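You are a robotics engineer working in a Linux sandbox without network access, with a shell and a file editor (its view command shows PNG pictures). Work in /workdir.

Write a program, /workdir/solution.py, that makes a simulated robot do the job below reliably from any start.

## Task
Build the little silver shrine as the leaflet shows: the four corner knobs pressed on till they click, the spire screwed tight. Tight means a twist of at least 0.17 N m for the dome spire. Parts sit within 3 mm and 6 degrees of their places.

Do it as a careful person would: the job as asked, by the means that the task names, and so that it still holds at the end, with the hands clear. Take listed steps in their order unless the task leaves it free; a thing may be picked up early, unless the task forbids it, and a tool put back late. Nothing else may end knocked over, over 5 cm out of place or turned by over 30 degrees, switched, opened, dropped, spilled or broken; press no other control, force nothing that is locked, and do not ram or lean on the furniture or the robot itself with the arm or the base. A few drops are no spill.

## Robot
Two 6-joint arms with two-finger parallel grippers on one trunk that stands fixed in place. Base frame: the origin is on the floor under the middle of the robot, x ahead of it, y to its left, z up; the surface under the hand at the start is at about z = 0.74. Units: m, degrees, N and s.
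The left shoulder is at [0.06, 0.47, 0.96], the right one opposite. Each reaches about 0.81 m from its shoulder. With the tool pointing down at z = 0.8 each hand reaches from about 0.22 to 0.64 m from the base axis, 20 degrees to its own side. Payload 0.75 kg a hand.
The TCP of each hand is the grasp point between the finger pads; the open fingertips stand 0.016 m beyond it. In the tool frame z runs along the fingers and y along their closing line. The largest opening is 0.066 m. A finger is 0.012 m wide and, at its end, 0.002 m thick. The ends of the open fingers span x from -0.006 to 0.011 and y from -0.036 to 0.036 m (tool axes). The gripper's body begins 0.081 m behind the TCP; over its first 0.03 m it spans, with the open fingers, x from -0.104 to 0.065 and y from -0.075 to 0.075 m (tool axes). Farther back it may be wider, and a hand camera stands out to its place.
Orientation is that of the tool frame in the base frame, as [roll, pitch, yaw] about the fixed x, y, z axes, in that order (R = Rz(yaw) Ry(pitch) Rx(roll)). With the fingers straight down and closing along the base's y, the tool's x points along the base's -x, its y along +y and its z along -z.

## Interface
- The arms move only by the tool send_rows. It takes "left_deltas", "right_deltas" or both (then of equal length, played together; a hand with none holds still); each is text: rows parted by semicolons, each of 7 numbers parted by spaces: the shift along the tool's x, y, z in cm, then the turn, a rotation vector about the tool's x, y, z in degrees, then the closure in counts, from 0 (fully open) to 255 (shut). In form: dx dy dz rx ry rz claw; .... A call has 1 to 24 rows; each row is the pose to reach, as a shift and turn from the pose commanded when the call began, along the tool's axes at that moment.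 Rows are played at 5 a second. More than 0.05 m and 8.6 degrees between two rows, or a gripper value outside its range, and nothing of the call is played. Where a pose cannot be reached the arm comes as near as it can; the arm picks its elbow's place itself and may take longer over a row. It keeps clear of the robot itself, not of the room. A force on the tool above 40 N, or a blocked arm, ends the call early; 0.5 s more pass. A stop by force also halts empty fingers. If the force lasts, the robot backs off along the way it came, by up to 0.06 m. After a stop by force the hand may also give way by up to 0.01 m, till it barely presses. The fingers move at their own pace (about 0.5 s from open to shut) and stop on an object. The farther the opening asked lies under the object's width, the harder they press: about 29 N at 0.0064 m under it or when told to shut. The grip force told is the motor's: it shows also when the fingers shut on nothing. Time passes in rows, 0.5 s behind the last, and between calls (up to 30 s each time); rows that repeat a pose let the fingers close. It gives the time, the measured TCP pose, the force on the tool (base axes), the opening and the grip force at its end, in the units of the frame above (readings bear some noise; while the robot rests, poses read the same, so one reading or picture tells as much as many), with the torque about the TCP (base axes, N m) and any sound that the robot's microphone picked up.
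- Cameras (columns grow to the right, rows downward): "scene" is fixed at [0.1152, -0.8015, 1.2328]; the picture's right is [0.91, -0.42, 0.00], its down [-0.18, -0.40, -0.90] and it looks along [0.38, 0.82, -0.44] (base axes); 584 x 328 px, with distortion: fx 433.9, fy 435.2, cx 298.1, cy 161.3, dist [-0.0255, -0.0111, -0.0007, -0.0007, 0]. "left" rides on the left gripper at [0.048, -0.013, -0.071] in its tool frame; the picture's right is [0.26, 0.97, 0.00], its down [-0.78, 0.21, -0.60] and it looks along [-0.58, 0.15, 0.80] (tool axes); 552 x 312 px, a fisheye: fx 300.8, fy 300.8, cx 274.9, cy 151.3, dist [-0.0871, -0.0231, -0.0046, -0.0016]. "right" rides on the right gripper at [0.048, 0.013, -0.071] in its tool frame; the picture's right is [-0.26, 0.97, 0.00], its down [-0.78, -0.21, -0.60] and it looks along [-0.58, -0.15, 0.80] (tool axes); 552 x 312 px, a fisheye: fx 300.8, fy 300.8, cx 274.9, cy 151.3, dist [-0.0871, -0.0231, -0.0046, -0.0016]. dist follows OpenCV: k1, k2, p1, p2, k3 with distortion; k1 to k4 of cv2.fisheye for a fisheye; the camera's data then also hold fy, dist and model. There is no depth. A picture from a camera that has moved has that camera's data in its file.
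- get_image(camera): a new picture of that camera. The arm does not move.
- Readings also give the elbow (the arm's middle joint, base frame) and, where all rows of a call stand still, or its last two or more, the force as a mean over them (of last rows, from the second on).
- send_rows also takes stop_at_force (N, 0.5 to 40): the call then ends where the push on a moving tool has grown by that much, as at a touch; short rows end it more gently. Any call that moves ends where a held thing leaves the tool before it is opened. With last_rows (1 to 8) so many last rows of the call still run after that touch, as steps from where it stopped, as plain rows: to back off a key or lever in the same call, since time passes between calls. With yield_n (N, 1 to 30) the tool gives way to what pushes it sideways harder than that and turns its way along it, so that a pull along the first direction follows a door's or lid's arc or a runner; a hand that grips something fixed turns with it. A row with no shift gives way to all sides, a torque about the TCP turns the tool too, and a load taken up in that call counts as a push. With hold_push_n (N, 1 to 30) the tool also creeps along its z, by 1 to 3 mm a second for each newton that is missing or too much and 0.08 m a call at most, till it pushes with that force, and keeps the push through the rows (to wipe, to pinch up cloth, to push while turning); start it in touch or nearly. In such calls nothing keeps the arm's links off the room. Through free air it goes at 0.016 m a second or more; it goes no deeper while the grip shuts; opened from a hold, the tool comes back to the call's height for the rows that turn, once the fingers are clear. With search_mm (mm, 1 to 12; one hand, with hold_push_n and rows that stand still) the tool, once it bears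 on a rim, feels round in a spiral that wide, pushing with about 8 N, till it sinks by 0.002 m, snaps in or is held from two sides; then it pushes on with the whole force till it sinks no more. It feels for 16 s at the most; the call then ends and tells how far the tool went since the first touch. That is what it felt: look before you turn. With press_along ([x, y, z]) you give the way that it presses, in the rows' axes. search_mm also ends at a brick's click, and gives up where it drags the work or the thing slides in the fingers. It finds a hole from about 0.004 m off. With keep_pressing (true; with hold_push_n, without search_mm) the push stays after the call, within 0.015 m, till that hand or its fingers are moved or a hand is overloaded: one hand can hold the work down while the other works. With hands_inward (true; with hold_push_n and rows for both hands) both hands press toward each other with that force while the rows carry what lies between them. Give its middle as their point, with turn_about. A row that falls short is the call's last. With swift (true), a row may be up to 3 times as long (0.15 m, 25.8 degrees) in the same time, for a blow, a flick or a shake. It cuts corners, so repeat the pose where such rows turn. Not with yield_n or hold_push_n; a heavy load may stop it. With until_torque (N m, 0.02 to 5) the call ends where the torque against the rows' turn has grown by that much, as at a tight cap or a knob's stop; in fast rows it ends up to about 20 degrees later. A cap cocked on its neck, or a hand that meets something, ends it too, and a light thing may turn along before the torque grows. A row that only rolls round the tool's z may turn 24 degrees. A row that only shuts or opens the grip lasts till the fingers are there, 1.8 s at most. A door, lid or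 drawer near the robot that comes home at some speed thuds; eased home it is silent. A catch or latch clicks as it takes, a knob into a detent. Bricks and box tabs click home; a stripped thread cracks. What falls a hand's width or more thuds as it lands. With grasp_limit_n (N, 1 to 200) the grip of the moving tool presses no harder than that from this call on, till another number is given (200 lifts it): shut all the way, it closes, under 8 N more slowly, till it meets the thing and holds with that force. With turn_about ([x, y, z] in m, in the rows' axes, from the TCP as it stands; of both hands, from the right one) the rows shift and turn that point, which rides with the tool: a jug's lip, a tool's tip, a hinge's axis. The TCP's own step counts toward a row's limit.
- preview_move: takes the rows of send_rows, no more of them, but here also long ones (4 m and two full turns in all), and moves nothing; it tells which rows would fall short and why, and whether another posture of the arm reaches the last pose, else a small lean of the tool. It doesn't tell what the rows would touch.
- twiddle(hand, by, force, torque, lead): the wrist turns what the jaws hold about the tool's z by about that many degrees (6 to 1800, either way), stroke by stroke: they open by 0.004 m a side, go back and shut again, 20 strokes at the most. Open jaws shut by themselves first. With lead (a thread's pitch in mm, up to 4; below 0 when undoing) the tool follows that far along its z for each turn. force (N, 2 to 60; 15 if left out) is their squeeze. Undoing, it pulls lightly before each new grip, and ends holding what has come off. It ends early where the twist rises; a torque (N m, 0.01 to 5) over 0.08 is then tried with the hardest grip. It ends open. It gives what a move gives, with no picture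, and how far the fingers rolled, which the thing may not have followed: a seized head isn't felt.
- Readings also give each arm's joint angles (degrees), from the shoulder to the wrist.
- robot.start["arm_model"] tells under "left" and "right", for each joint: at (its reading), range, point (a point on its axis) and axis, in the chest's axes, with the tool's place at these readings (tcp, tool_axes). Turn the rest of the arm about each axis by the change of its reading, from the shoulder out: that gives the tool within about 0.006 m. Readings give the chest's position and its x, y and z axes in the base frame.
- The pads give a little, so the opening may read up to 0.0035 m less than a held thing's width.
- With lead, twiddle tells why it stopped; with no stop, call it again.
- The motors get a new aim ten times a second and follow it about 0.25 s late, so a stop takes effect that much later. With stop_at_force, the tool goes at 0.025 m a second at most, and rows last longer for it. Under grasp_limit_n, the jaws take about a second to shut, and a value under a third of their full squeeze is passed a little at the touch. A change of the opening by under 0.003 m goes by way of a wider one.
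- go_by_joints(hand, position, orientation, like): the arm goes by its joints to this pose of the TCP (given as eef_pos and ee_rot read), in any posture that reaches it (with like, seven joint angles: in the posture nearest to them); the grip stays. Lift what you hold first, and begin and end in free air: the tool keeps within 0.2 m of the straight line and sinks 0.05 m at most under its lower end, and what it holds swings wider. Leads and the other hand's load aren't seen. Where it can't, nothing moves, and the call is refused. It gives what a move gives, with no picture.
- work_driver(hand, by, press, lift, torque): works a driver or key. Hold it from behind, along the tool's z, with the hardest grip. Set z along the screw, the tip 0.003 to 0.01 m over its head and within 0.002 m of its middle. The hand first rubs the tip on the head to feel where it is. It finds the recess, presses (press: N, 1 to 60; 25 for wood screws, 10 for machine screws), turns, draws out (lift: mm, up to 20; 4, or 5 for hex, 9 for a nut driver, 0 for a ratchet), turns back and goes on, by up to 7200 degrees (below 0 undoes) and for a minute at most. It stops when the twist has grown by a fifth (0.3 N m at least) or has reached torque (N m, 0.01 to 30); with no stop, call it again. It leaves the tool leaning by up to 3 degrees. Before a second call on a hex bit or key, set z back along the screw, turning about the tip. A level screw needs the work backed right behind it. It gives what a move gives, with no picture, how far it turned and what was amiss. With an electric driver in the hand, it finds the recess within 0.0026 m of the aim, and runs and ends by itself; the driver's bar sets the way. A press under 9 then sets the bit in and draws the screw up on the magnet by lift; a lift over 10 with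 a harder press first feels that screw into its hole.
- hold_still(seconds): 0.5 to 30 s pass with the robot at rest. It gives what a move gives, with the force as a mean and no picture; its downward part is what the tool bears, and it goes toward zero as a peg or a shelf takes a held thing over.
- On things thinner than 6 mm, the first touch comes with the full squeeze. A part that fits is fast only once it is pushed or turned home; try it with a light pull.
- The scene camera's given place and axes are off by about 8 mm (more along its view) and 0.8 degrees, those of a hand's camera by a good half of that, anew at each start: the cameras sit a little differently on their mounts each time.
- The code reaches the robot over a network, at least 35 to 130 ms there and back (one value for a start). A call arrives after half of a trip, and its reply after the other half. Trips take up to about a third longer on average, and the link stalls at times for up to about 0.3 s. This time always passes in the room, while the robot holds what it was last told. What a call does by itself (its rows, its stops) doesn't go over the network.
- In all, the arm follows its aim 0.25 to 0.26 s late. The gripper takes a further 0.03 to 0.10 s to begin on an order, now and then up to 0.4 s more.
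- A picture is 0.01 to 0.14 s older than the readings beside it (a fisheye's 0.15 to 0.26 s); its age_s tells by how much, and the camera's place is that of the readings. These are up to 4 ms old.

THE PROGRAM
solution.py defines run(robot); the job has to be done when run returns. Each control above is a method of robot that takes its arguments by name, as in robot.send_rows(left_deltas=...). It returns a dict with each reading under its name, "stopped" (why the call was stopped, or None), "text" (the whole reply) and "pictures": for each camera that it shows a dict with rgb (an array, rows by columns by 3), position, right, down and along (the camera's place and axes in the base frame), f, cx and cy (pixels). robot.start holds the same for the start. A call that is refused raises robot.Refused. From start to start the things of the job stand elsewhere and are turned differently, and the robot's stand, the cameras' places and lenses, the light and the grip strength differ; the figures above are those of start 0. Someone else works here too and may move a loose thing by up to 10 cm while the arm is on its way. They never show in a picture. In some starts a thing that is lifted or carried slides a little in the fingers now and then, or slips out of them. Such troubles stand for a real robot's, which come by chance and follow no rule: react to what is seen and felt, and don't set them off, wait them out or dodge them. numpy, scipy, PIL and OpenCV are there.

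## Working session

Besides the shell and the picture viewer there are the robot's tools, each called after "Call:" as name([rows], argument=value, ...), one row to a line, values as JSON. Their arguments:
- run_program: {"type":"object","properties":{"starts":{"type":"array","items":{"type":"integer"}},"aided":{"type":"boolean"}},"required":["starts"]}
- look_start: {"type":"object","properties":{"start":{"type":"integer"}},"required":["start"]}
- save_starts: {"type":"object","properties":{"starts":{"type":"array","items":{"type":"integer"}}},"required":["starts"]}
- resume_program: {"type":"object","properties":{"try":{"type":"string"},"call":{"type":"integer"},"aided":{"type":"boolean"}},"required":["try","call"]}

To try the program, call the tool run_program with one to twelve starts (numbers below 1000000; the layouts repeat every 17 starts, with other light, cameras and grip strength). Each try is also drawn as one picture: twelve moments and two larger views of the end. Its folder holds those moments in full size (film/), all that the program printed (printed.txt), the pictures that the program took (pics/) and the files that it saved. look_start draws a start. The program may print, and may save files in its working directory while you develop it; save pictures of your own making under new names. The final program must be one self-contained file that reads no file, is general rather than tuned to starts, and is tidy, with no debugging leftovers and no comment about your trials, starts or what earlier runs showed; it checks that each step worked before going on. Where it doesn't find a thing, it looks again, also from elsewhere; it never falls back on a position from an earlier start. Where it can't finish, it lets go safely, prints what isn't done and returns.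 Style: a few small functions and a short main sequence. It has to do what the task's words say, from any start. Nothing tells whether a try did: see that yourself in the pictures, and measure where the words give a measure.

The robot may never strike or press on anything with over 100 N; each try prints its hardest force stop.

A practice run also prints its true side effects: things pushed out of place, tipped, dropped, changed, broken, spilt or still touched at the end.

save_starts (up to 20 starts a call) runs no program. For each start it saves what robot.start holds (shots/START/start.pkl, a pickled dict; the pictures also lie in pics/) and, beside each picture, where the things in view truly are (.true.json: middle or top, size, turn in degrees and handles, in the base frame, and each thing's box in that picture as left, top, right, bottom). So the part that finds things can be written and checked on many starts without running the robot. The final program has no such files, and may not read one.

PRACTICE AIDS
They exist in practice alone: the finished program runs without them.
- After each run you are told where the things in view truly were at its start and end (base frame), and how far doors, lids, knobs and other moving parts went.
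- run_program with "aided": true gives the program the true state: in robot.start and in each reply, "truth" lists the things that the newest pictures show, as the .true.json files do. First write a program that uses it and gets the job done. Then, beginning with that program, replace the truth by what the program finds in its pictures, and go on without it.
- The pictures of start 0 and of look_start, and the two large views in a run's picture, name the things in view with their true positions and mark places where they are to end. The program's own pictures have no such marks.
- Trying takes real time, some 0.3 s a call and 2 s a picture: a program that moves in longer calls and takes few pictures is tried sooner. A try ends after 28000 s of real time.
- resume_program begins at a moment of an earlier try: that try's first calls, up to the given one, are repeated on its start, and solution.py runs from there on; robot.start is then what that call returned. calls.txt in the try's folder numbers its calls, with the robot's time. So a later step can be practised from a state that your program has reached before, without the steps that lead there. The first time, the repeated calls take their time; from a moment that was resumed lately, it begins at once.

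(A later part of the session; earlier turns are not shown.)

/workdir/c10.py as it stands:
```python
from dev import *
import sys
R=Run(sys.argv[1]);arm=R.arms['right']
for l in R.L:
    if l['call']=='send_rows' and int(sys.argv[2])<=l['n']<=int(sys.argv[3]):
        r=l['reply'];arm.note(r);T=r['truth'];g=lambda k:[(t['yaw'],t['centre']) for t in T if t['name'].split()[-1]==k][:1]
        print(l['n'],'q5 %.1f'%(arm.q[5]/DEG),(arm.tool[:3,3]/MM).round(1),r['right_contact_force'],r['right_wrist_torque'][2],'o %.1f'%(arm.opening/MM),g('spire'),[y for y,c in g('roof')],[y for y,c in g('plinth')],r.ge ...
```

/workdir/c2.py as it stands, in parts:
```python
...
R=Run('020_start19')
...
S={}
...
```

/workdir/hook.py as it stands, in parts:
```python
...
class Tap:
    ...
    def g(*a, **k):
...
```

```bash
cd /workdir && export OMP_NUM_THREADS=1; for s in 39:843:892 48:1115:1170; do IFS=: read a b c <<<"$s"; echo == $a; python3 c10.py 021_start$a $b $c | cut -c1-170; done
```

```text
== 39
843 q5 -87.7 [ 393.2 -176.7  959.2] [-3.3, -3.0, -0.3] 0.0 o 23.3 [(52.0, [0.39, -0.175, 0.959])] [-178.0] [2.0] 
844 q5 -87.7 [ 393.5 -176.7  958.9] [-1.7, -2.1, 11.9] 0.0 o 23.3 [(52.0, [0.39, -0.175, 0.959])] [-178.0] [2.0] 
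845 q5 -85.8 [ 393.6 -176.5  958.4] [-1.1, -1.0, 11.5] 0.13 o 23.4 [(51.0, [0.39, -0.175, 0.959])] [-178.0] [2.0] 
846 q5 -85.0 [ 393.6 -176.5  958.2] [2.7, 2.7, 14.1] 0.14 o 23.4 [(51.0, [0.39, -0.175, 0.959])] [-178.0] [2.0] 
847 q5 -83.9 [ 393.6 -176.5  957.7] [-1.2, -1.2, 12.2] 0.1 o 23.4 [(51.0, [0.39, -0.175, 0.959])] [-178.0] [2.0] 
848 q5 -81.4 [ 393.6 -176.5  957.1] [-0.1, -0.9, 10.8] 0.1 o 24.1 [(51.0, [0.39, -0.175, 0.959])] [-178.0] [2.0] 
849 q5 -78.7 [ 393.4 -176.6  955.9] [1.2, -0.2, 11.5] 0.13 o 24.1 [(51.0, [0.39, -0.175, 0.959])] [-178.0] [2.0] 
850 q5 -77.9 [ 393.4 -176.6  955.7] [1.1, 0.7, 11.0] 0.17 o 24.1 [(50.0, [0.39, -0.175, 0.959])] [-178.0] [2.0] 
851 q5 -77.1 [ 393.3 -176.7  955.6] [-2.3, -1.7, 8.9] 0.16 o 24.1 [(50.0, [0.39, -0.175, 0.959])] [-178.0] [2.0] 
852 q5 -75.9 [ 393.4 -176.7  955.4] [2.5, 1.5, 11.3] 0.12 o 24.1 [(50.0, [0.39, -0.175, 0.959])] [-178.0] [2.0] 
853 q5 -74.7 [ 393.5 -176.6  955.4] [2.8, 0.6, 12.8] 0.1 o 24.1 [(50.0, [0.39, -0.175, 0.959])] [-178.0] [2.0] 
854 q5 -72.1 [ 393.6 -176.5  954.9] [4.1, 3.2, 13.3] 0.05 o 24.0 [(50.0, [0.39, -0.175, 0.959])] [-178.0] [2.0] 
855 q5 -69.7 [ 393.7 -176.4  954.2] [1.2, 0.8, 11.3] 0.03 o 23.9 [(50.0, [0.39, -0.175, 0.959])] [-178.0] [2.0] 
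856 q5 -66.8 [ 393.  -177.   953.3] [1.3, 1.3, 7.9] -0.04 o 23.5 [(50.0, [0.39, -0.176, 0.959])] [-178.0] [2.0] 
857 q5 -64.5 [ 393.1 -177.1  953.1] [0.2, -0.4, 7.6] 0.03 o 23.2 [(50.0, [0.39, -0.176, 0.959])] [-178.0] [2.0] 
858 q5 -62.4 [ 393.1 -177.2  952.9] [0.2, 0.8, 8.9] 0.1 o 22.8 [(50.0, [0.39, -0.175, 0.959])] [-178.0] [2.0] 
859 q5 -59.9 [ 393.1 -177.2  952.9] [0.1, -0.5, 8.9] 0.18 o 22.8 [(48.0, [0.39, -0.176, 0.959])] [-179.0] [2.0] 
860 q5 -59.1 [ 393.1 -177.2  952.9] [-1.3, -1.3, 8.4] 0.12 o 22.8 [(48.0, [0.39, -0.176, 0.959])] [-179.0] [2.0] 
861 q5 -57.9 [ 393.1 -177.2  952.9] [-1.5, -0.9, 9.3] 0.18 o 22.8 [(47.0, [0.389, -0.176, 0.959])] [-179.0] [2.0] 
862 q5 -57.2 [ 393.1 -177.2  952.9] [-1.5, -0.4, 8.6] 0.2 o 22.8 [(46.0, [0.389, -0.176, 0.959])] [-179.0] [2.0] 
863 q5 -56.0 [ 393.1 -177.3  952.9] [-0.5, -0.6, 8.6] 0.19 o 22.8 [(45.0, [0.389, -0.176, 0.959])] [-179.0] [2.0] 
864 q5 -55.3 [ 393.1 -177.3  952.9] [-1.0, -0.1, 8.9] 0.21 o 22.8 [(45.0, [0.389, -0.176, 0.959])] [-179.0] [2.0] 
865 q5 -54.1 [ 393.1 -177.3  952.9] [0.0, -0.8, 9.3] 0.19 o 22.8 [(44.0, [0.389, -0.176, 0.959])] [-179.0] [2.0] 
866 q5 -53.0 [ 393.  -177.3  952.9] [-0.8, -0.1, 9.9] 0.22 o 22.8 [(43.0, [0.389, -0.176, 0.959])] [-180.0] [2.0] 
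867 q5 -52.2 [ 393.  -177.3  952.9] [0.9, -1.2, 8.9] 0.21 o 22.8 [(42.0, [0.389, -0.176, 0.959])] [-180.0] [2.0] 
868 q5 -51.0 [ 392.8 -177.4  952.8] [-1.1, -1.3, 8.5] 0.21 o 22.8 [(41.0, [0.389, -0.176, 0.959])] [-180.0] [2.0] pop
869 q5 -50.3 [ 392.8 -177.5  953. ] [-1.9, -1.5, 6.3] 0.19 o 22.8 [(40.0, [0.389, -0.176, 0.959])] [180.0] [2.0] pop
870 q5 -49.1 [ 392.7 -177.6  953.1] [-2.3, -2.5, 7.6] 0.26 o 22.8 [(39.0, [0.389, -0.176, 0.959])] [179.0] [2.0] 
871 q5 -48.7 [ 392.7 -177.6  953.1] [0.1, -0.3, 10.4] 0.3 o 22.8 [(39.0, [0.389, -0.176, 0.959])] [179.0] [2.0] 
872 q5 -47.4 [ 392.5 -177.5  953.1] [1.1, 1.1, 12.2] 0.22 o 22.8 [(38.0, [0.388, -0.176, 0.959])] [178.0] [2.0] pop
873 q5 -46.3 [ 392.4 -177.5  953.2] [-3.3, -3.2, 6.3] 0.22 o 23.4 [(37.0, [0.388, -0.176, 0.96])] [178.0] [2.0] 
874 q5 -44.9 [ 392.4 -177.5  953.4] [2.4, 1.0, 11.6] 0.21 o 22.8 [(36.0, [0.388, -0.176, 0.96])] [177.0] [2.0] pop
875 q5 -44.1 [ 392.  -177.1  953.3] [2.2, 0.7, 13.3] 0.22 o 22.8 [(35.0, [0.388, -0.175, 0.96])] [176.0] [2.0] 
876 q5 -43.3 [ 391.9 -177.1  953.4] [-4.4, -4.1, 7.2] 0.21 o 22.8 [(35.0, [0.388, -0.175, 0.96])] [176.0] [2.0] 
877 q5 -42.1 [ 391.8 -177.2  953.6] [-2.7, -2.9, 7.8] 0.16 o 23.0 [(33.0, [0.388, -0.175, 0.96])] [175.0] [2.0] 
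878 q5 -41.0 [ 392.4 -176.8  953.5] [-0.5, -1.2, 10.5] 0.16 o 23.0 [(32.0, [0.388, -0.175, 0.96])] [174.0] [2.0] 
879 q5 -40.2 [ 392.3 -176.9  953.6] [-0.9, 0.1, 9.0] 0.15 o 23.0 [(32.0, [0.388, -0.175, 0.96])] [173.0] [2.0] 
880 q5 -39.0 [ 392.3 -176.8  953.7] [-3.3, -2.1, 10.5] 0.18 o 23.0 [(30.0, [0.388, -0.175, 0.96])] [172.0] [2.0] 
881 q5 -38.2 [ 392.4 -176.8  953.7] [-2.7, -1.8, 9.1] 0.14 o 23.0 [(30.0, [0.388, -0.175, 0.96])] [171.0] [2.0] 
882 q5 -37.0 [ 392.4 -176.8  953.8] [0.0, 0.1, 12.2] 0.15 o 23.0 [(28.0, [0.388, -0.175, 0.96])] [170.0] [2.0] 
883 q5 -36.2 [ 392.4 -176.8  953.8] [0.2, 0.7, 11.1] 0.16 o 23.0 [(28.0, [0.388, -0.175, 0.96])] [170.0] [2.0] 
884 q5 -35.1 [ 392.5 -176.8  953.7] [0.7, -0.1, 12.1] 0.2 o 23.0 [(27.0, [0.388, -0.175, 0.96])] [169.0] [2.0] 
885 q5 -34.2 [ 392.5 -176.8  953.7] [0.0, -0.1, 12.2] 0.23 o 23.0 [(26.0, [0.388, -0.175, 0.961])] [168.0] [2.0] 
886 q5 -33.1 [ 392.5 -176.8  953.7] [1.1, -0.1, 12.2] 0.23 o 23.0 [(25.0, [0.388, -0.175, 0.961])] [167.0] [2.0] 
887 q5 -32.1 [ 392.5 -176.8  953.7] [0.0, 0.0, 11.1] 0.24 o 23.0 [(24.0, [0.388, -0.175, 0.961])] [167.0] [2.0] 
888 q5 -31.1 [ 392.5 -176.8  953.8] [0.3, 0.2, 11.9] 0.31 o 23.0 [(23.0, [0.388, -0.175, 0.961])] [166.0] [2.0] 
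889 q5 -30.2 [ 392.5 -176.8  953.8] [0.0, 0.4, 12.0] 0.28 o 23.0 [(22.0, [0.388, -0.175, 0.961])] [166.0] [2.0] 
890 q5 -30.4 [ 392.9 -176.4  953.9] [2.2, 2.4, 0.3] 0.06 o 23.0 [(22.0, [0.389, -0.175, 0.961])] [166.0] [2.0] 
891 q5 -30.2 [ 392.5 -176.8  954.5] [-3.5, -2.8, -3.5] 0.03 o 41.0 [(37.0, [0.391, -0.174, 0.959])] [-179.0] [2.0] 
892 q5 -30.2 [ 393.  -176.2  954.4] [3.3, 3.2, 0.2] -0.03 o 65.8 [(37.0, [0.391, -0.174, 0.959])] [-179.0] [2.0] 
== 48
1115 q5 -58.5 [ 490.5 -179.9  956.3] [5.4, 3.5, 2.1] 0.0 o 41.6 [(-175.0, [0.489, -0.179, 0.959])] [-78.0] [-78.0] 
1116 q5 -87.7 [ 490.2 -180.1  956. ] [0.7, 0.4, -0.7] -0.02 o 41.6 [(-175.0, [0.489, -0.179, 0.959])] [-78.0] [-78.0] 
1118 q5 -88.1 [ 490.  -179.9  956. ] [3.1, 2.2, 1.3] -0.03 o 23.8 [(-175.0, [0.488, -0.18, 0.959])] [-78.0] [-78.0] 
1119 q5 -88.1 [ 490.2 -179.7  956.2] [-7.1, -3.4, 11.3] 0.02 o 23.8 [(-175.0, [0.489, -0.179, 0.959])] [-78.0] [-78.0] 
1120 q5 -86.3 [ 490.3 -179.7  956.2] [-4.6, -1.7, 13.2] 0.14 o 23.8 [(-177.0, [0.489, -0.179, 0.959])] [-78.0] [-78.0] 
1121 q5 -85.5 [ 490.3 -179.8  956.1] [0.8, 0.1, 16.0] 0.12 o 23.8 [(-178.0, [0.489, -0.179, 0.959])] [-78.0] [-78.0] 
1122 q5 -84.1 [ 490.3 -179.8  956.1] [-4.5, -2.9, 13.9] 0.18 o 23.8 [(-179.0, [0.489, -0.179, 0.959])] [-78.0] [-78.0] 
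1123 q5 -83.3 [ 490.3 -179.8  956.1] [-6.0, -4.2, 11.5] 0.12 o 23.8 [(-180.0, [0.489, -0.179, 0.959])] [-78.0] [-78.0] 
1124 q5 -82.5 [ 490.3 -179.8  956.1] [-6.2, -4.1, 11.8] 0.14 o 23.8 [(179.0, [0.489, -0.18, 0.959])] [-78.0] [-78.0] 
1125 q5 -81.6 [ 490.3 -179.8  956.1] [-6.0, -3.1, 11.6] 0.16 o 23.8 [(179.0, [0.488, -0.18, 0.959])] [-78.0] [-78.0] 
1126 q5 -80.4 [ 490.2 -179.8  956. ] [3.1, 1.9, 15.7] 0.14 o 23.8 [(178.0, [0.488, -0.18, 0.959])] [-78.0] [-78.0] 
1127 q5 -79.6 [ 490.2 -179.8  955.9] [3.3, 1.5, 16.2] 0.13 o 23.8 [(177.0, [0.488, -0.18, 0.959])] [-78.0] [-78.0] 
1128 q5 -78.5 [ 490.2 -179.8  955.8] [-5.0, -3.2, 13.3] 0.15 o 23.8 [(176.0, [0.488, -0.18, 0.959])] [-78.0] [-78.0] 
1129 q5 -77.2 [ 490.1 -179.6  955. ] [2.1, -0.3, 14.5] 0.17 o 23.9 [(176.0, [0.488, -0.18, 0.959])] [-78.0] [-78.0] 
1130 q5 -76.2 [ 489.9 -179.7  954.8] [5.8, 2.1, 17.4] 0.15 o 23.9 [(175.0, [0.488, -0.18, 0.959])] [-78.0] [-78.0] 
1131 q5 -75.3 [ 489.9 -179.7  954.5] [-4.4, -2.9, 12.1] 0.16 o 23.9 [(175.0, [0.488, -0.18, 0.959])] [-78.0] [-78.0] 
1132 q5 -74.4 [ 490.2 -179.7  954.4] [5.8, 3.5, 16.4] 0.11 o 23.9 [(175.0, [0.488, -0.18, 0.959])] [-78.0] [-78.0] 
1133 q5 -71.8 [ 490.2 -179.7  953.6] [5.3, 3.1, 16.1] 0.18 o 23.9 [(175.0, [0.488, -0.18, 0.959])] [-78.0] [-78.0] 
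1134 q5 -70.9 [ 490.2 -179.7  953.4] [4.7, 2.1, 16.0] 0.14 o 23.9 [(174.0, [0.488, -0.18, 0.959])] [-78.0] [-78.0] 
1135 q5 -70.0 [ 490.2 -179.8  953.2] [3.8, 3.1, 16.4] 0.15 o 24.1 [(174.0, [0.488, -0.18, 0.959])] [-78.0] [-78.0] 
1136 q5 -68.9 [ 490.1 -179.8  952.9] [6.2, 3.6, 16.0] 0.12 o 24.1 [(174.0, [0.488, -0.18, 0.959])] [-78.0] [-78.0] 
1137 q5 -67.9 [ 490.1 -179.8  952.7] [3.9, 3.2, 16.8] 0.1 o 24.1 [(174.0, [0.488, -0.18, 0.959])] [-78.0] [-78.0] 
1138 q5 -65.5 [ 490.2 -179.9  952.4] [3.5, 1.4, 13.6] 0.09 o 24.1 [(174.0, [0.488, -0.18, 0.959])] [-78.0] [-78.0] 
1139 q5 -62.7 [ 490.2 -179.9  952. ] [2.8, 1.2, 13.3] 0.09 o 23.8 [(174.0, [0.488, -0.18, 0.959])] [-79.0] [-78.0] 
1140 q5 -60.1 [ 490.2 -179.8  951.5] [0.1, 0.1, 11.0] 0.08 o 23.7 [(174.0, [0.488, -0.18, 0.959])] [-78.0] [-78.0] 
1141 q5 -57.4 [ 490.2 -179.9  951.1] [-0.4, 0.3, 12.1] 0.03 o 23.4 [(174.0, [0.488, -0.18, 0.959])] [-78.0] [-78.0] 
1142 q5 -54.7 [ 490.1 -180.1  950.7] [-0.7, -0.7, 11.5] -0.06 o 23.1 [(174.0, [0.488, -0.18, 0.959])] [-78.0] [-78.0] 
1143 q5 -52.5 [ 490.1 -180.2  950.5] [-3.0, -1.6, 9.0] 0.06 o 22.8 [(174.0, [0.488, -0.18, 0.959])] [-78.0] [-78.0] 
1144 q5 -49.9 [ 489.8 -180.3  950.2] [-7.5, -6.4, 6.8] 0.11 o 23.0 [(173.0, [0.488, -0.18, 0.959])] [-79.0] [-78.0] 
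1145 q5 -47.8 [ 489.7 -180.2  950.2] [2.6, 0.7, 13.3] 0.17 o 23.0 [(172.0, [0.488, -0.18, 0.959])] [-79.0] [-78.0] 
1146 q5 -47.1 [ 489.7 -180.2  950.2] [2.3, 0.9, 12.1] 0.17 o 23.0 [(171.0, [0.488, -0.18, 0.959])] [-79.0] [-78.0] 
1147 q5 -46.0 [ 489.7 -180.4  950.2] [0.7, -0.2, 11.6] 0.17 o 23.0 [(170.0, [0.488, -0.18, 0.959])] [-79.0] [-78.0] 
1148 q5 -44.8 [ 489.4 -180.5  950.3] [3.3, 0.9, 12.5] 0.17 o 23.0 [(169.0, [0.487, -0.18, 0.959])] [-79.0] [-78.0] 
1149 q5 -44.2 [ 489.5 -180.5  950.2] [-0.3, -0.3, 11.4] 0.17 o 23.0 [(168.0, [0.488, -0.18, 0.959])] [-79.0] [-78.0] 
1150 q5 -42.9 [ 489.6 -180.4  950.2] [3.7, 2.5, 14.2] 0.17 o 23.0 [(167.0, [0.488, -0.18, 0.959])] [-79.0] [-78.0] 
1151 q5 -42.2 [ 489.7 -180.3  950.1] [4.6, 2.4, 15.4] 0.2 o 23.0 [(167.0, [0.488, -0.18, 0.959])] [-79.0] [-78.0] 
1152 q5 -40.9 [ 489.4 -180.6  950.2] [-8.0, -5.9, 8.0] 0.17 o 23.1 [(165.0, [0.488, -0.18, 0.959])] [-79.0] [-78.0] 
1153 q5 -40.3 [ 489.5 -180.4  950.1] [4.5, 1.8, 15.2] 0.18 o 23.1 [(165.0, [0.488, -0.18, 0.959])] [-79.0] [-78.0] 
1154 q5 -39.1 [ 489.9 -180.3  950. ] [5.3, 4.0, 16.1] 0.21 o 23.1 [(164.0, [0.488, -0.18, 0.959])] [-79.0] [-78.0] 
1155 q5 -38.2 [ 489.8 -180.2  950. ] [9.3, 5.6, 17.8] 0.22 o 23.1 [(163.0, [0.488, -0.18, 0.959])] [-79.0] [-78.0] 
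1156 q5 -37.0 [ 489.5 -180.5  950.1] [-8.1, -5.5, 9.2] 0.22 o 23.1 [(162.0, [0.488, -0.18, 0.959])] [-80.0] [-78.0] 
1157 q5 -36.3 [ 489.9 -180.3  950. ] [10.2, 5.7, 17.5] 0.2 o 23.1 [(161.0, [0.488, -0.18, 0.959])] [-80.0] [-78.0] 
1158 q5 -35.1 [ 489.4 -180.6  950.1] [-7.9, -6.1, 7.4] 0.23 o 23.1 [(160.0, [0.487, -0.18, 0.959])] [-80.0] [-78.0] 
1159 q5 -33.9 [ 489.6 -180.4  950. ] [6.0, 3.4, 15.5] 0.23 o 23.1 [(159.0, [0.488, -0.18, 0.959])] [-80.0] [-78.0] 
1160 q5 -33.1 [ 489.7 -180.3  950. ] [6.0, 4.2, 15.3] 0.27 o 23.1 [(158.0, [0.488, -0.18, 0.959])] [-80.0] [-78.0] 
1161 q5 -32.1 [ 489.7 -180.1  950. ] [9.3, 4.7, 17.7] 0.22 o 23.1 [(158.0, [0.488, -0.179, 0.959])] [-80.0] [-78.0] 
1162 q5 -31.0 [ 489.3 -180.3  950.1] [2.8, 1.0, 12.1] 0.18 o 23.1 [(157.0, [0.487, -0.18, 0.959])] [-80.0] [-79.0] 
1163 q5 -30.1 [ 489.3 -180.3  950. ] [2.3, 1.0, 13.0] 0.23 o 23.1 [(156.0, [0.487, -0.18, 0.959])] [-80.0] [-79.0] 
1164 q5 -29.1 [ 489.3 -180.3  950.1] [-1.5, -0.8, 10.9] 0.21 o 23.1 [(155.0, [0.487, -0.18, 0.959])] [-80.0] [-79.0] 
1165 q5 -28.1 [ 489.5 -180.3  950. ] [3.7, 2.3, 15.3] 0.22 o 23.1 [(154.0, [0.487, -0.18, 0.959])] [-80.0] [-79.0] 
1166 q5 -27.1 [ 489.4 -180.2  950. ] [2.7, 1.4, 13.2] 0.26 o 23.1 [(153.0, [0.487, -0.179, 0.959])] [-80.0] [-79.0] 
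1167 q5 -26.0 [ 489.6 -180.2  950. ] [3.8, 3.2, 14.0] 0.23 o 23.1 [(152.0, [0.488, -0.179, 0.959])] [-80.0] [-79.0] 
1168 q5 -25.3 [ 489.4 -180.4  950. ] [-8.2, -5.7, 7.2] 0.22 o 23.1 [(151.0, [0.487, -0.18, 0.959])] [-81.0] [-79.0] 
1169 q5 -25.2 [ 489.6 -180.2  950.2] [-1.6, -0.2, 0.4] 0.01 o 23.1 [(151.0, [0.488, -0.179, 0.959])] [-80.0] [-79.0] 
1170 q5 -25.2 [ 489.7 -180.2  950.3] [0.3, 0.9, -0.3] -0.01 o 40.9 [(152.0, [0.488, -0.179, 0.959])] [-80.0] [-79.0] 
```

```bash
cd /workdir && export OMP_NUM_THREADS=1; cat > w4.py <<'E'
# true cumulative spire-vs-roof angle along the last strokes
import sys,pickle,glob,numpy as np
for run in sorted(sum([glob.glob(f'runs/{a}*/log.pkl') for a in sys.argv[1:]],[])):
    L=pickle.load(open(run,'rb'));on=False;last=None;tot=0;out=[];r0=None;d0=None
    for l in L:
        if l['call']=='tag':
            if l.get('label')=='screw':on=True
            continue
        if not on:continue
        r=l['reply'];g=lambda k:[t for t in r.get('truth',[]) if t['name'].split()[-1]==k];S,R,D=g('spire'),g('roof'),g('dome')
        if not S:continue
        y=S[0]['yaw'];q=r.get('right_joint angles',[0])[-1]
        if R and r0 is None:r0=R[0]['yaw']
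        if D and d0 is None:d0=D[0]['yaw']
        ro=(r0-R[0]['yaw']+180)%360-180 if R else 0
        do=(d0-D[0]['yaw']+180)%360-180 if D else 999
        if last is not None:
            d=-(y-last[0]);dq=(q-last[1]) if r.get('right_gripper_width',1)<.03 and l['call']!='get_image' else 0
            tot+=(d-dq+180)%360-180+dq
        if l['call']!='get_image':last=(y,q)
        elif last:last=(y,last[1])
        if tot>1380 and r.get('right_gripper_width',1)<.03 and l['call']=='send_rows' and r['right_gripper_width']>.02:
            out.append('%d/%d/%d:%.0f,%.0f,%.1f'%(tot-ro,ro,do,100*r['right_wrist_torque'][2],r['right_eef_pos'][2]*1000-900,r['right_gripper_width']*1000))
    if out:print(run.split('/')[1],' '.join(out),'\n')
E
python3 w4.py 021
```

```text
021_start30 1408/0/0:7,57,23.4 1408/0/0:1,57,23.4 1408/0/0:-1,57,23.1 1408/0/0:3,57,23.1 1438/0/0:-12,57,23.1 1438/0/0:-1,57,23.1 1438/0/0:-1,57,23.6 1438/0/0:0,57,23.2 1440/0/0:7,57,23.2 1442/0/0:13,57,23.2 1444/0/0:12,57,23.2 1444/0/0:14,57,23.2 1445/0/0:13,57,23.2 1446/0/0:13,57,23.2 1448/0/0:14,57,23.2 1448/0/1:18,57,23.2 1450/0/1:18,57,23.2 1450/0/1:20,57,23.2 1451/0/1:18,57,23.2 1451/1/1:24,57,23.2 1452/1/1:25,57,23.2 1453/1/1:23,57,23.2 1454/1/1:30,57,23.2 1455/1/1:25,57,23.2 1455/1/1:2,57,23.2 

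021_start39 1404/0/0:6,54,23.8 1404/0/0:0,54,24.0 1404/0/0:5,59,23.7 1404/0/0:0,59,23.7 1445/-2/-2:-12,59,23.7 1445/-2/-2:-1,59,23.7 1444/-1/-1:0,59,23.3 1444/-1/-1:0,59,23.3 1445/-1/-1:13,58,23.4 1445/-1/-1:14,58,23.4 1445/-1/-1:10,58,23.4 1445/-1/-1:10,57,24.1 1445/-1/-1:13,56,24.1 1446/-1/-1:17,56,24.1 1446/-1/-1:16,56,24.1 1446/-1/-1:12,55,24.1 1446/-1/-1:10,55,24.1 1446/-1/-1:5,55,24.0 1446/-1/-1:3,54,23.9 1446/-1/-1:-4,53,23.5 1446/-1/-1:3,53,23.2 1446/-1/-1:10,53,22.8 1447/0/0:18,53,22.8 1447/0/0:12,53,22.8 1448/0/0:18,53,22.8 1449/0/0:20,53,22.8 1450/0/0:19,53,22.8 1450/0/0:21,53,22.8 1451/0/0:19,53,22.8 1451/1/1:22,53,22.8 1452/1/1:21,53,22.8 1453/1/1:21,53,22.8 1454/1/1:19,53,22.8 1454/2/2:26,53,22.8 1454/2/2:30,53,22.8 1454/3/3:22,53,22.8 1455/3/3:22,53,23.4 1455/4/4:21,53,22.8 1455/5/5:22,53,22.8 1455/5/5:21,54,22.8 1456/6/6:16,54,23.0 1456/7/7:16,54,23.0 1455/8/8:15,54,23.0 1456/9/9:18,54,23.0 1455/10/10:14,54,23.0 1456/11/11:15,54,23.0 1456/11/11:16,54,23.0 1456/12/12:20,54,23.0 1456/13/13:23,54,23.0 1456/14/14:23,54,23.0 1457/14/14:24,54,23.0 1457/15/15:31,54,23.0 1458/15/15:28,54,23.0 1458/15/15:6,54,23.0 

021_start40 1407/1/1:4,59,23.6 1407/1/1:-4,60,23.6 1407/1/1:0,60,24.0 1407/1/1:3,60,24.0 1446/0/0:-11,60,24.0 1446/0/0:-2,60,24.0 1446/0/0:3,61,23.8 1446/0/0:4,60,23.8 1448/0/0:22,60,23.8 1449/0/0:19,60,23.8 1450/0/0:24,60,23.8 1451/0/0:15,60,23.8 1452/0/0:21,60,23.8 1452/0/0:20,60,23.8 1453/0/0:19,60,23.8 1453/0/0:20,60,23.8 1453/0/0:21,60,23.8 1453/0/0:19,60,23.8 1453/0/0:20,60,23.8 1454/0/0:17,60,23.8 1454/0/0:17,59,23.7 1454/0/0:11,59,23.7 1454/0/0:11,59,23.6 1454/0/0:14,58,23.5 1454/0/0:-1,58,23.4 1454/0/0:10,58,23.4 1454/1/1:19,58,23.4 1454/1/1:21,58,23.4 1455/0/1:20,57,23.4 1454/1/1:22,57,23.4 1455/1/1:25,57,23.4 1455/1/1:29,57,23.4 1456/1/1:25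,57,23.5 1456/1/2:28,57,23.5 1456/1/1:-1,58,23.5 

021_start41 1411/1/1:1,58,24.1 1411/1/0:-1,58,24.1 1410/1/0:-4,58,24.0 1410/1/0:0,58,23.9 1440/0/0:-15,58,23.9 1440/0/0:0,58,23.9 1440/0/0:0,59,23.7 1440/0/0:9,58,23.7 1440/0/0:10,58,23.7 1440/0/0:9,57,23.8 1440/0/0:6,57,23.7 1440/0/0:8,56,23.5 1440/1/0:12,56,23.4 1440/1/0:11,56,23.4 1442/1/0:14,56,23.4 1443/1/0:19,56,23.4 1443/1/0:17,56,23.4 1444/1/0:14,56,23.4 1444/1/0:19,56,23.4 1446/1/0:16,56,23.4 1446/1/0:20,56,23.4 1447/1/0:15,55,23.4 1447/1/0:19,55,23.4 1448/1/1:21,55,23.4 1449/1/1:14,55,22.8 1449/1/1:13,55,23.2 1450/1/1:25,55,23.2 1450/2/1:23,55,23.2 1451/2/1:21,55,23.2 1452/2/2:24,55,23.2 1453/2/2:26,55,23.2 1454/2/2:24,55,23.2 1454/2/2:30,54,23.2 1454/2/2:2,55,23.2 

021_start48 1409/0/1:4,56,23.3 1409/0/0:-3,56,23.3 1409/0/0:-1,57,23.2 1409/0/1:-4,56,23.2 1439/0/0:-13,56,23.2 1439/0/0:-2,56,23.2 1439/0/0:-3,55,23.8 1439/0/0:2,56,23.8 1441/0/0:14,56,23.8 1442/0/0:12,55,23.8 1443/0/0:18,55,23.8 1444/0/0:12,55,23.8 1445/0/0:14,55,23.8 1445/0/0:16,55,23.8 1446/0/0:14,55,23.8 1447/0/0:13,55,23.8 1448/0/0:15,55,23.8 1448/0/1:17,54,23.9 1449/0/1:15,54,23.9 1449/0/1:16,54,23.9 1449/0/1:11,54,23.9 1449/0/1:18,53,23.9 1450/0/1:14,53,23.9 1450/0/1:15,52,24.1 1450/0/1:12,52,24.1 1450/0/1:10,52,24.1 1450/0/1:9,52,24.1 1449/1/1:9,51,23.8 1450/0/1:8,51,23.7 1450/0/1:3,50,23.4 1450/0/1:-6,50,23.1 1450/0/1:6,50,22.8 1450/1/1:11,50,23.0 1451/1/1:17,50,23.0 1452/1/1:17,50,23.0 1453/1/1:17,50,23.0 1454/1/1:17,50,23.0 1455/1/1:17,50,23.0 1456/1/1:17,50,23.0 1456/1/1:20,49,23.0 1458/1/2:17,50,23.1 1458/1/2:18,49,23.1 1459/1/2:21,49,23.1 1460/1/2:22,49,23.1 1460/2/2:22,49,23.1 1461/2/2:20,49,23.1 1462/2/2:23,49,23.1 1463/2/2:23,49,23.1 1464/2/2:27,49,23.1 1464/2/3:22,49,23.1 1465/2/3:18,49,23.1 1466/2/3:23,49,23.1 1467/2/3:21,49,23.1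 1468/2/3:22,49,23.1 1469/2/3:26,49,23.1 1470/2/3:23,49,23.1 1470/3/3:22,49,23.1 1471/2/3:1,50,23.1 

021_start50 1403/1/0:3,58,23.6 1404/0/0:2,58,23.6 1404/0/0:-4,58,23.7 1404/0/0:-1,58,23.7 1443/-1/-1:-11,58,23.7 1443/-1/-1:-1,58,23.7 1442/0/0:0,58,23.6 1442/0/0:6,58,23.6 1444/0/0:17,57,23.6 1445/0/0:13,57,23.6 1445/0/0:18,57,23.6 1446/0/0:15,57,23.6 1447/0/0:13,57,23.6 1448/0/0:21,57,23.6 1449/0/0:23,57,23.6 1450/0/0:15,57,23.6 1450/0/0:17,57,23.6 1451/0/0:21,57,23.7 1451/0/0:21,57,23.7 1452/0/0:18,57,23.7 1451/1/0:20,56,23.7 1451/1/0:19,56,23.7 1452/1/0:17,56,24.0 1452/1/0:16,56,24.0 1452/1/1:18,56,24.0 1452/1/1:15,56,24.0 1452/1/1:13,55,24.0 1453/1/1:12,55,24.0 1453/1/1:13,55,24.0 1453/1/1:19,55,24.0 1453/1/1:8,55,24.0 1453/1/1:11,54,23.8 1453/1/1:9,54,23.7 1453/1/1:3,54,23.6 1453/1/1:1,53,23.0 1453/1/1:9,53,23.0 1454/1/1:19,53,23.0 1454/1/1:20,53,23.0 1454/1/1:21,53,23.0 1454/2/1:23,53,23.0 1454/2/2:22,53,23.0 1455/2/2:26,53,23.0 1455/2/2:28,53,23.0 1456/2/2:32,53,23.0 1456/2/2:5,53,23.0 

021_start52 1403/0/0:6,56,23.8 1403/0/0:-3,56,23.8 1403/0/0:2,58,23.8 1403/0/0:0,58,23.8 1458/-1/0:-15,58,23.8 1458/-1/0:-3,58,23.8 1457/0/0:-5,58,23.7 1457/0/0:-9,58,23.7 1457/0/0:-1,58,23.2 1457/0/0:8,57,23.3 1458/0/0:10,57,23.3 1460/0/0:10,57,23.3 1462/0/0:17,57,23.3 1463/0/1:14,57,23.3 1463/0/1:17,56,23.3 1464/0/1:20,56,23.3 1465/0/1:23,56,23.3 1465/0/1:20,56,23.3 1466/0/1:18,56,23.3 1467/0/1:24,56,23.3 1468/0/1:18,56,23.2 1467/1/1:26,56,23.2 1468/1/1:23,56,23.2 1469/1/2:24,56,23.2 1470/1/2:24,56,23.2 1469/2/2:27,56,23.2 1470/2/2:28,56,23.2 1470/2/2:4,56,23.3 
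```

```bash
cd /workdir && export OMP_NUM_THREADS=1; ls runs | cut -c1-3 | uniq -c | tr '\n' ' '; python3 w4.py 020 019| cut -c1-1100
```

```text
      1 002       1 003       2 004       4 005       6 006       3 007       2 008       8 009       2 010       8 011       1 012       1 013       1 014       1 015      10 016      12 017       9 018       1 019      10 020      10 021 020_start17 1405/0/1:4,55,23.4 1405/0/1:2,55,23.4 1405/0/1:2,56,23.7 1405/0/1:-3,56,23.7 1440/0/0:-15,56,23.7 1440/0/0:-3,56,23.7 1440/0/0:0,56,24.0 1440/0/0:0,56,24.0 1452/0/0:-6,56,24.0 1452/0/0:-1,56,24.0 1452/0/0:2,57,23.4 1452/0/0:3,57,23.4 1452/0/0:17,57,23.4 1453/0/1:25,57,23.4 1453/0/1:25,56,23.4 1453/0/1:23,56,23.4 1454/0/1:23,56,23.4 1454/0/1:21,56,23.4 1455/0/1:27,56,23.4 1454/1/1:26,56,23.4 1455/1/1:29,56,23.4 1455/1/2:28,56,23.4 1456/1/2:29,56,23.5 1457/1/2:29,56,23.5 1456/2/2:31,56,23.5 1456/2/2:1,56,23.5 

020_start20 1403/1/1:2,57,23.9 1403/1/1:3,57,23.9 1403/1/1:1,57,24.0 1403/1/1:0,56,24.0 1440/0/1:-10,56,24.0 1440/0/1:-3,56,24.0 1440/0/1:-1,58,23.9 1440/0/1:-2,58,23.9 1452/0/1:-10,56,23.1 1452/0/1:-1,56,23.1 1452/0/1:4,58,23.6 1452/0/1:-1,58,23.6 1453/0/1:18,58,23.6 1453/0/1:25,58,23.6 1453/1/1:28,58,23.6 1454/1/1:27,58,23.6 1455/1/2:28,58,23.6 1456/1/2:26,58,23.6 1456/2/2:25,58,23.6 1456/2/2:28,58,23.8 1457/2/3:31,58,23.8 1457/2/3:5,59,23.8 

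020_start23 1406/0/0:4,57,23.5 1407/0/0:-1,57,23.5 1407/0/0:1,58,23.8 1407/0/0:2,58,23.8 1448/-2/-2:-19,58,23.8 1448/-2/-2:-5,58,23.8 1448/-1/-1:-4,58,24.1 1448/-1/-1:-3,58,24.1 1454/0/0:2,53,22.9 1454/0/0:-1,53,22.9 1454/0/0:3,60,23.4 1454/0/0:7,60,23.4 1457/4/4:7,56,22.3 1457/4/4:1,56,22.3 1456/1/1:3,60,23.1 1456/1/1:6,59,23.4 1457/1/1:13,59,23.3 1457/1/1:18,59,23.3 1457/1/1:18,59,23.2 1458/1/1:16,58,23.2 1458/1/1:25,58,23.2 1457/2/2:25,58,23.2 1458/2/2:26,58,23.2 1458/2/2:20,58,23.3 1458/3/3:25,58,23.3 1459/3/3:28,58,23.4 1459/3/3:25,58,23.4 1459/3/3:29,57,23.5 1459/3/3:19,57,23.5 1460/3/3:27,57,23.5 1460/3/3:2,58,23.5 

020_start24 1410/1/1:2,59,23.4 1410/1/1:-4,59,23.4 1411/0/1:-4,59,23.3 1411/0/1:-1,59,23.3 1443/0/0:-12,59,23.3 1444/-1/0:2,59,23.3 1444/-1/0:1,60,23.2 1443/0/0:13,59,23.1 1459/10/11:5,58,22.4 1458/10/10:1,58,22.4 1459/1/1:-3,59,23.7 1459/1/1:-2,59,23.7 1459/1/1:10,59,23.7 1459/1/1:5,58,23.9 1459/1/1:5,58,23.9 1459/1/1:6,58,23.8 1459/1/1:-6,58,23.7 1459/1/1:2,58,23.7 1459/1/1:7,58,23.6 1459/1/1:9,57,23.3 1459/1/1:13,57,23.3 1459/1/2:15,57,23.3 1459/1/2:15,57,23.3 1459/1/2:21,57,23.3 1459/1/2:18,57,23.3 1460/1/2:21,57,23.3 1460/1/2:0,57,23.3 

020_start26 1407/0/0:2,57,23.6 1407/0/0:1,57,23.6 1407/0/0:-4,57,24.1 1407/0/0:0,57,24.1 1464/-1/0:-9,57,24.1 1464/-1/0:0,58,24.1 1464/-1/0:-3,57,23.4 1464/-1/0:0,57,23.4 1468/0/0:-6,55,23.2 1468/0/0:4,54,23.2 1467/0/0:1,56,23.9 1467/0/0:-3,55,23.9 1467/0/0:-5,54,23.8 1467/0/0:4,54,23.8 1467/0/0:2,54,23.7 1467/0/0:4,54,23.5 1467/0/0:-9,53,23.2 1467/0/0:-3,53,23.3 1467/0/0:3,53,23.2 1467/0/0:6,53,23.2 1468/0/0:10,53,23.0 1468/0/0:14,53,23.0 1468/0/0:12,53,23.1 1468/0/1:19,53,23.1 1468/0/1:23,53,23.1 1469/0/1:22,52,23.1 1469/0/1:4,52,23.1 

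020_start29 1412/1/1:7,54,23.9 1412/1/1:-1,54,23.9 1413/0/0:-2,54,23.9 1413/0/0:-1,54,23.9 1454/0/0:-9,54,23.8 1454/0/0:1,54,23.8 1454/0/0:2,54,24.0 1454/0/0:1,54,24.0 1469/0/1:1,50,22.6 1469/0/1:2,50,22.6 1469/0/0:3,57,23.2 1469/0/0:1,55,23.3 1469/1/1:2,54,23.7 1469/1/1:-1,54,23.7 1469/1/1:0,55,23.4 1469/1/1:-3,54,23.4 1469/1/1:14,54,23.4 1469/1/1:11,54,23.4 1470/1/1:13,54,23.4 1470/1/1:16,54,23.4 1470/1/1:10,54,23.4 1470/1/1:13,54,23.4 1470/1/1:13,53,23.4 1470/1/1:19,53,23.4 1471/1/1:20,53,23.5 1471/1/1:17,53,23.5 1471/1/1:20,53,23.5 1471/1/2:19,52,23.3 1472/1/2:17,52,23.3 1471/2/2:17,52,23.3 1471/2/2:2,52,23.3 

020_start31 1401/1/1:3,56,23.7 1401/1/1:0,56,23.7 1402/0/1:0,55,23.8 1401/1/1:5,55,23.8 1464/-1/0:-20,55,23.8 1464/0/0:4,54,23.7 1464/0/0:-2,55,23.8 1464/0/0:0,55,23.8 1467/0/1:-5,52,22.7 1467/0/0:2,52,22.7 1467/0/0:2,55,23.9 1467/0/0:-2,55,23.9 1468/0/0:-12,53,22.9 1468/0/0:-2,53,22.9 1468/0/1:2,58,24.0 1468/0/1:-2,58,24.0 1468/0/1:9,58,24.0 1469/0/1:15,57,24.0 1469/0/1:12,57,24.0 1469/0/1:9,57,24.0 1469/0/1:5,57,24.0 1469/0/1:9,57,24.0 1469/0/1:12,57,23.9 1469/0/1:7,56,23.9 1469/0/1:7,56,23.9 1469/0/1:4,56,23.9 1469/0/1:7,56,23.8 1469/0/1:3,56,23.8 1469/0/1:8,56,23.5 1469/0/1:7,55,23.4 1469/0/1:2,56,23.4 

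020_start32 1403/0/0:4,57,23.9 1404/0/0:4,58,23.9 1404/0/0:3,58,24.0 1404/0/0:0,58,24.0 1459/-1/-1:-13,58,24.0 1459/-1/-1:-1,58,24.0 1459/-1/-1:-1,58,22.8 1459/-1/-1:-1,58,22.8 1469/-1/0:-2,57,22.8 1469/-1/0:2,58,22.8 1469/-1/0:-2,57,24.0 1469/-1/0:-1,57,24.1 1469/-1/0:11,57,24.0 1468/0/0:13,56,24.0 1468/0/0:8,56,24.0 1468/0/0:4,56,23.8 1468/0/0:2,56,23.8 1468/0/0:3,56,23.4 1468/0/0:2,56,23.3 1468/0/0:6,56,23.2 1468/0/0:2,56,23.2 1468/0/0:1,56,23.3 1468/0/0:4,55,23.3 1468/0/0:12,55,23.2 1469/0/0:13,55,23.2 1469/0/0:17,55,23.2 1469/0/0:5,55,23.2 
```

```bash
cd /workdir && export OMP_NUM_THREADS=1; cat > w5.py <<'E'
import sys,pickle,glob,numpy as np
from scipy.spatial.transform import Rotation as Ro
D=[];first=True
for run in sorted(sum([glob.glob(f'runs/{a}*/log.pkl') for a in sys.argv[1:]],[])):
    L=pickle.load(open(run,'rb'));on=False;prev=1
    for l in L:
        if l['call']=='tag':
            if l.get('label')=='screw':on=True
            continue
        if not on or l['call']!='send_rows':continue
        r=l['reply'];S=[t for t in r.get('truth',[]) if t['name'].split()[-1]=='spire'];w=r['right_gripper_width']
        if S and first:print(S[0]);first=False;print(r['text'][:1500])
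        if S and .02<w<.03 and prev>.03:
            R=Ro.from_euler('xyz',r['right_ee_rot'],degrees=True).as_matrix();y=np.degrees(np.arctan2(R[1,1],R[0,1]))
            D.append((y-S[0]['yaw'],w*1000,r['right_grasp_force'],r['right_eef_pos'][2]))
        prev=w
D=np.array(D);print(len(D))
for n in (4,5,6,7,8,10,12,14,16,18,20,24):
    A=np.c_[np.ones(len(D)),np.cos(np.radians(n*D[:,0])),np.sin(np.radians(n*D[:,0]))];x=np.linalg.lstsq(A,D[:,1],rcond=None)[0];print(n,x.round(2),(D[:,1]-A@x).std().round(3))
E
python3 w5.py 018 020 021
```

```text
{'name': 'dome spire', 'centre': [0.439, -0.156, 0.963], 'size': [0.025, 0.025, 0.05], 'yaw': 78.0, 'tilt': 0, 'foot_top_z': [0.938, 0.988]}
time_s: 1078.5
left_eef_pos: [0.2667, 0.4089, 1.0564]
left_ee_rot: [-175.8, -0.4, 178.6]
left_contact_force: [0.1, -0.2, -0.2]
left_wrist_torque: [-0.02, -0.01, 0.03]
left_gripper_width: 0.066
left_grasp_force: 0.1
left_joint angles: [12.6, -27.6, 0.0, 117.2, 4.2, 90.0, 11.2]
left_elbow: [-0.0244, 0.4905, 1.2516]
right_eef_pos: [0.4431, -0.1598, 0.9786]
right_ee_rot: [-178.4, -0.5, 131.1]
right_contact_force: [5.0, 3.6, 0.9]
right_wrist_torque: [-0.05, 0.08, 0.03]
right_gripper_width: 0.041
right_grasp_force: 0.1
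right_joint angles: [38.8, 29.4, 0.0, 63.3, 0.5, 89.0, 87.6]
right_elbow: [0.2171, -0.344, 1.1932]
right joints allow a turn about the tool's z of: [80.0, -260.0]
chest position: [-0.0001, -0.0001, 0.9601]
chest axes: [[1.0, 0.0, 0.0], [0.0, 1.0, 0.0], [0.0, 0.0, 1.0]]
254
4 [23.55  0.06  0.04] 0.388
5 [ 2.354e+01 -2.000e-02 -0.000e+00] 0.391
6 [23.55  0.03 -0.06] 0.388
7 [ 2.354e+01  2.000e-02 -2.000e-02] 0.391
8 [ 2.355e+01 -1.300e-01 -2.000e-02] 0.379
10 [ 2.354e+01 -4.300e-01  2.000e-02] 0.253
12 [ 2.354e+01 -7.000e-02  1.000e-02] 0.388
14 [2.354e+01 7.000e-02 2.000e-02] 0.388
16 [23.55 -0.03 -0.04] 0.389
18 [ 2.354e+01 -6.000e-02  2.000e-02] 0.389
20 [23.55 -0.04  0.1 ] 0.383
24 [ 2.354e+01  2.000e-02 -1.000e-01] 0.385
```

```bash
cd /workdir && export OMP_NUM_THREADS=1; grep -a -n "== spire" runs/021_start36/dev.txt | head; awk '/== spire/{p=1} p' runs/021_start36/dev.txt | grep -a -v "^\[[0-9]*\]    \(plinth\|corner\|pillar\|side\|lotus\|arched\|roof\|dome\|right\|left\)" | awk '{k=$2$3} {if(k==pk && k ~ /^fit_from/){c++} else print; pk=k}' | cut -c1-200 | head -60
```

```text
596:[663] == spire left down from [441. 198. 754.] to [373. -12. 766.] cost 1124.7 skew 0 lean 90/17 t=981 cpu 12
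611:[695] == spire right down from [372. -11. 766.] to [333.   8. 752.] cost 20.1 skew 0 lean 43/55 t=1042 cpu 11
646:[793] == spire left down from [412.  -9. 766.] to [375. -10. 766.] cost 1119.9 skew 0 lean 76/27 t=1200 cpu 9
662:[823] == spire right down from [375.  -9. 766.] to [335.  10. 752.] cost 20.1 skew 0 lean 43/55 t=1260 cpu 10
693:[918] == spire right down from [376.  -9. 766.] to [333.   8. 752.] cost 20.1 skew 0 lean 43/55 t=1416 cpu 18
[663] == spire left down from [441. 198. 754.] to [373. -12. 766.] cost 1124.7 skew 0 lean 90/17 t=981 cpu 12
[667]     fit_from spire 0.84 0.77 [ 1.64 -0.02 -0.22 -0.43  0.08 -1.08]
[667]   loose [0.439, 0.222, 0.75] TRUE [0.438, 0.221, 0.75] y144.0 t99
[680]   straddled [ 0.8  -0.82 -1.79]
[681]   shut 24.1 [ 2.1  -0.42 -1.37  1.11  0.06 -0.45] [ 1.  -0.1  0.3]
[683]   lifted [ 3.8  -1.35 26.91  0.73 -0.45 -0.35]
[684]     fit_from spire 0.80 0.61 [ 0.7   0.15 -1.39  0.02 -0.48 -0.92]
[684]   held at [ 3.52  0.05 10.28] open 24.1
[688]     fit_from spire 0.79 0.59 [ 0.11  0.13 -0.37  0.05 -0.13 -0.36]
[688]   held at [3.62 0.15 9.92] open 24.1
[695] == spire right down from [372. -11. 766.] to [333.   8. 752.] cost 20.1 skew 0 lean 43/55 t=1042 cpu 11
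[701]     fit_from spire 0.90 1.00 [ 0.03 -5.93 -3.07  2.02 -0.83 -3.04]
[701]   loose [0.354, -0.033, 0.759] TRUE [0.356, -0.031, 0.762] y165.0 t100
[723]   straddled [ 0.09  3.52 11.9 ]
[724]   shut 21.9 [ 0.46  3.47 11.9   1.23 -0.83  0.42] [-1.2  0.9  0.1]
[726]   lifted [ 0.32  4.5  31.57  1.83 -1.36  0.35]
[727]     fit_from spire 0.86 0.75 [ 0.34  0.41 -1.83  0.65 -0.49 -1.45]
[727]   held at [-8.94  0.62 15.59] open 21.9
[729]       # send_rows stopped in row 8 (right hand): the held thing left the tool; the commanded pose is now the measured one ['heard: thud']
[729] !! in carry_out Trouble('the right arm was stopped: stopped in row 8 (right hand): the held thing left the tool; the commanded pose is now the measured one')
[729] LET GO
[793] STOCK t=1200 cpu 7 16 board [ 307.  -468.   622.   166.5] easel [ -0.04 674.  ] [-369.5   66.5]
[793]    spire [0.436, -0.001, 0.763] tilt 98 yaw -160 
[793] == spire left down from [412.  -9. 766.] to [375. -10. 766.] cost 1119.9 skew 0 lean 76/27 t=1200 cpu 9
[797]     fit_from spire 0.89 1.00 [-2.13  3.8  -0.4   0.61 -0.32 -7.51]
[797]   loose [0.435, -0.0, 0.763] TRUE [0.434, -0.001, 0.762] y-80.0 t98
[808]   straddled [-1.14 -0.63  1.15]
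[809]   shut 23.8 [-1.07 -0.44  1.39  0.17  0.66  0.85] [-7.8  7.8  0. ]
[811]   heave [ 1.03 -1.16 23.18  0.01 -0.   -0.34] [-4.8  4.8  0.3] open 23.8
[811]   lifted [ 1.82 -2.77 26.17  0.09  0.64  0.46]
[812]     fit_from spire 0.96 0.73 [ 0.39  0.07 -2.51 -0.03  0.46  0.4 ]
[812]   held at [ 1.23  0.03 11.83] open 23.8
[816]     fit_from spire 0.95 0.73 [ 0.11 -0.13 -0.27  0.03  0.1  -0.15]
[816]   held at [ 1.33 -0.08 11.57] open 23.8
[823] == spire right down from [375.  -9. 766.] to [335.  10. 752.] cost 20.1 skew 0 lean 43/55 t=1260 cpu 10
[829]     fit_from spire 0.96 1.00 [-0.83 -2.37 -3.64  1.23 -1.22 -0.11]
[829]   loose [0.357, -0.029, 0.758] TRUE [0.358, -0.028, 0.762] y125.0 t98
[850]   straddled [-1.64  3.25 10.82]
[851]   shut 20.2 [-0.5   3.45 12.85  1.02 -1.17  0.02] [ 0.1  0.1 -0.6]
[853] !! in lift Trouble('the spire slipped out')
[853] LET GO
[918] STOCK t=1416 cpu 9 16 board [ 305.5 -469.5  622.   166.5] easel [ -0.01 679.26] [-374.   68.]
[918]    spire [0.357, -0.025, 0.763] tilt 98 yaw 40 
[918] == spire right down from [376.  -9. 766.] to [333.   8. 752.] cost 20.1 skew 0 lean 43/55 t=1416 cpu 18
[924]     fit_from spire 0.92 1.00 [-2.08  1.21 -3.32  0.92 -1.1   2.41]
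[924]   loose [0.356, -0.025, 0.759] TRUE [0.358, -0.024, 0.762] y123.0 t98
[948]   straddled [1.96 2.89 9.51]
[949]   shut 22.6 [ 2.31  2.78  9.55  0.71 -0.91  0.03] [-0.2 -2.5  1. ]
[951]   lifted [ 1.18  2.18 30.48  1.43 -1.43 -0.06]
[952]     fit_from spire 0.79 0.75 [ 0.11  0.46 -1.61  0.34 -1.13 -0.83]
[952]   held at [-7.53  0.58 13.93] open 22.6
[954]       # send_rows stopped in row 8 (right hand): the held thing left the tool; the commanded pose is now the measured one ['heard: thud']
[954] !! in carry_out Trouble('the right arm was stopped: stopped in row 8 (right hand): the held thing left the tool; the commanded pose is now the measured one')
[954] LET GO
[957] END t=1502
```

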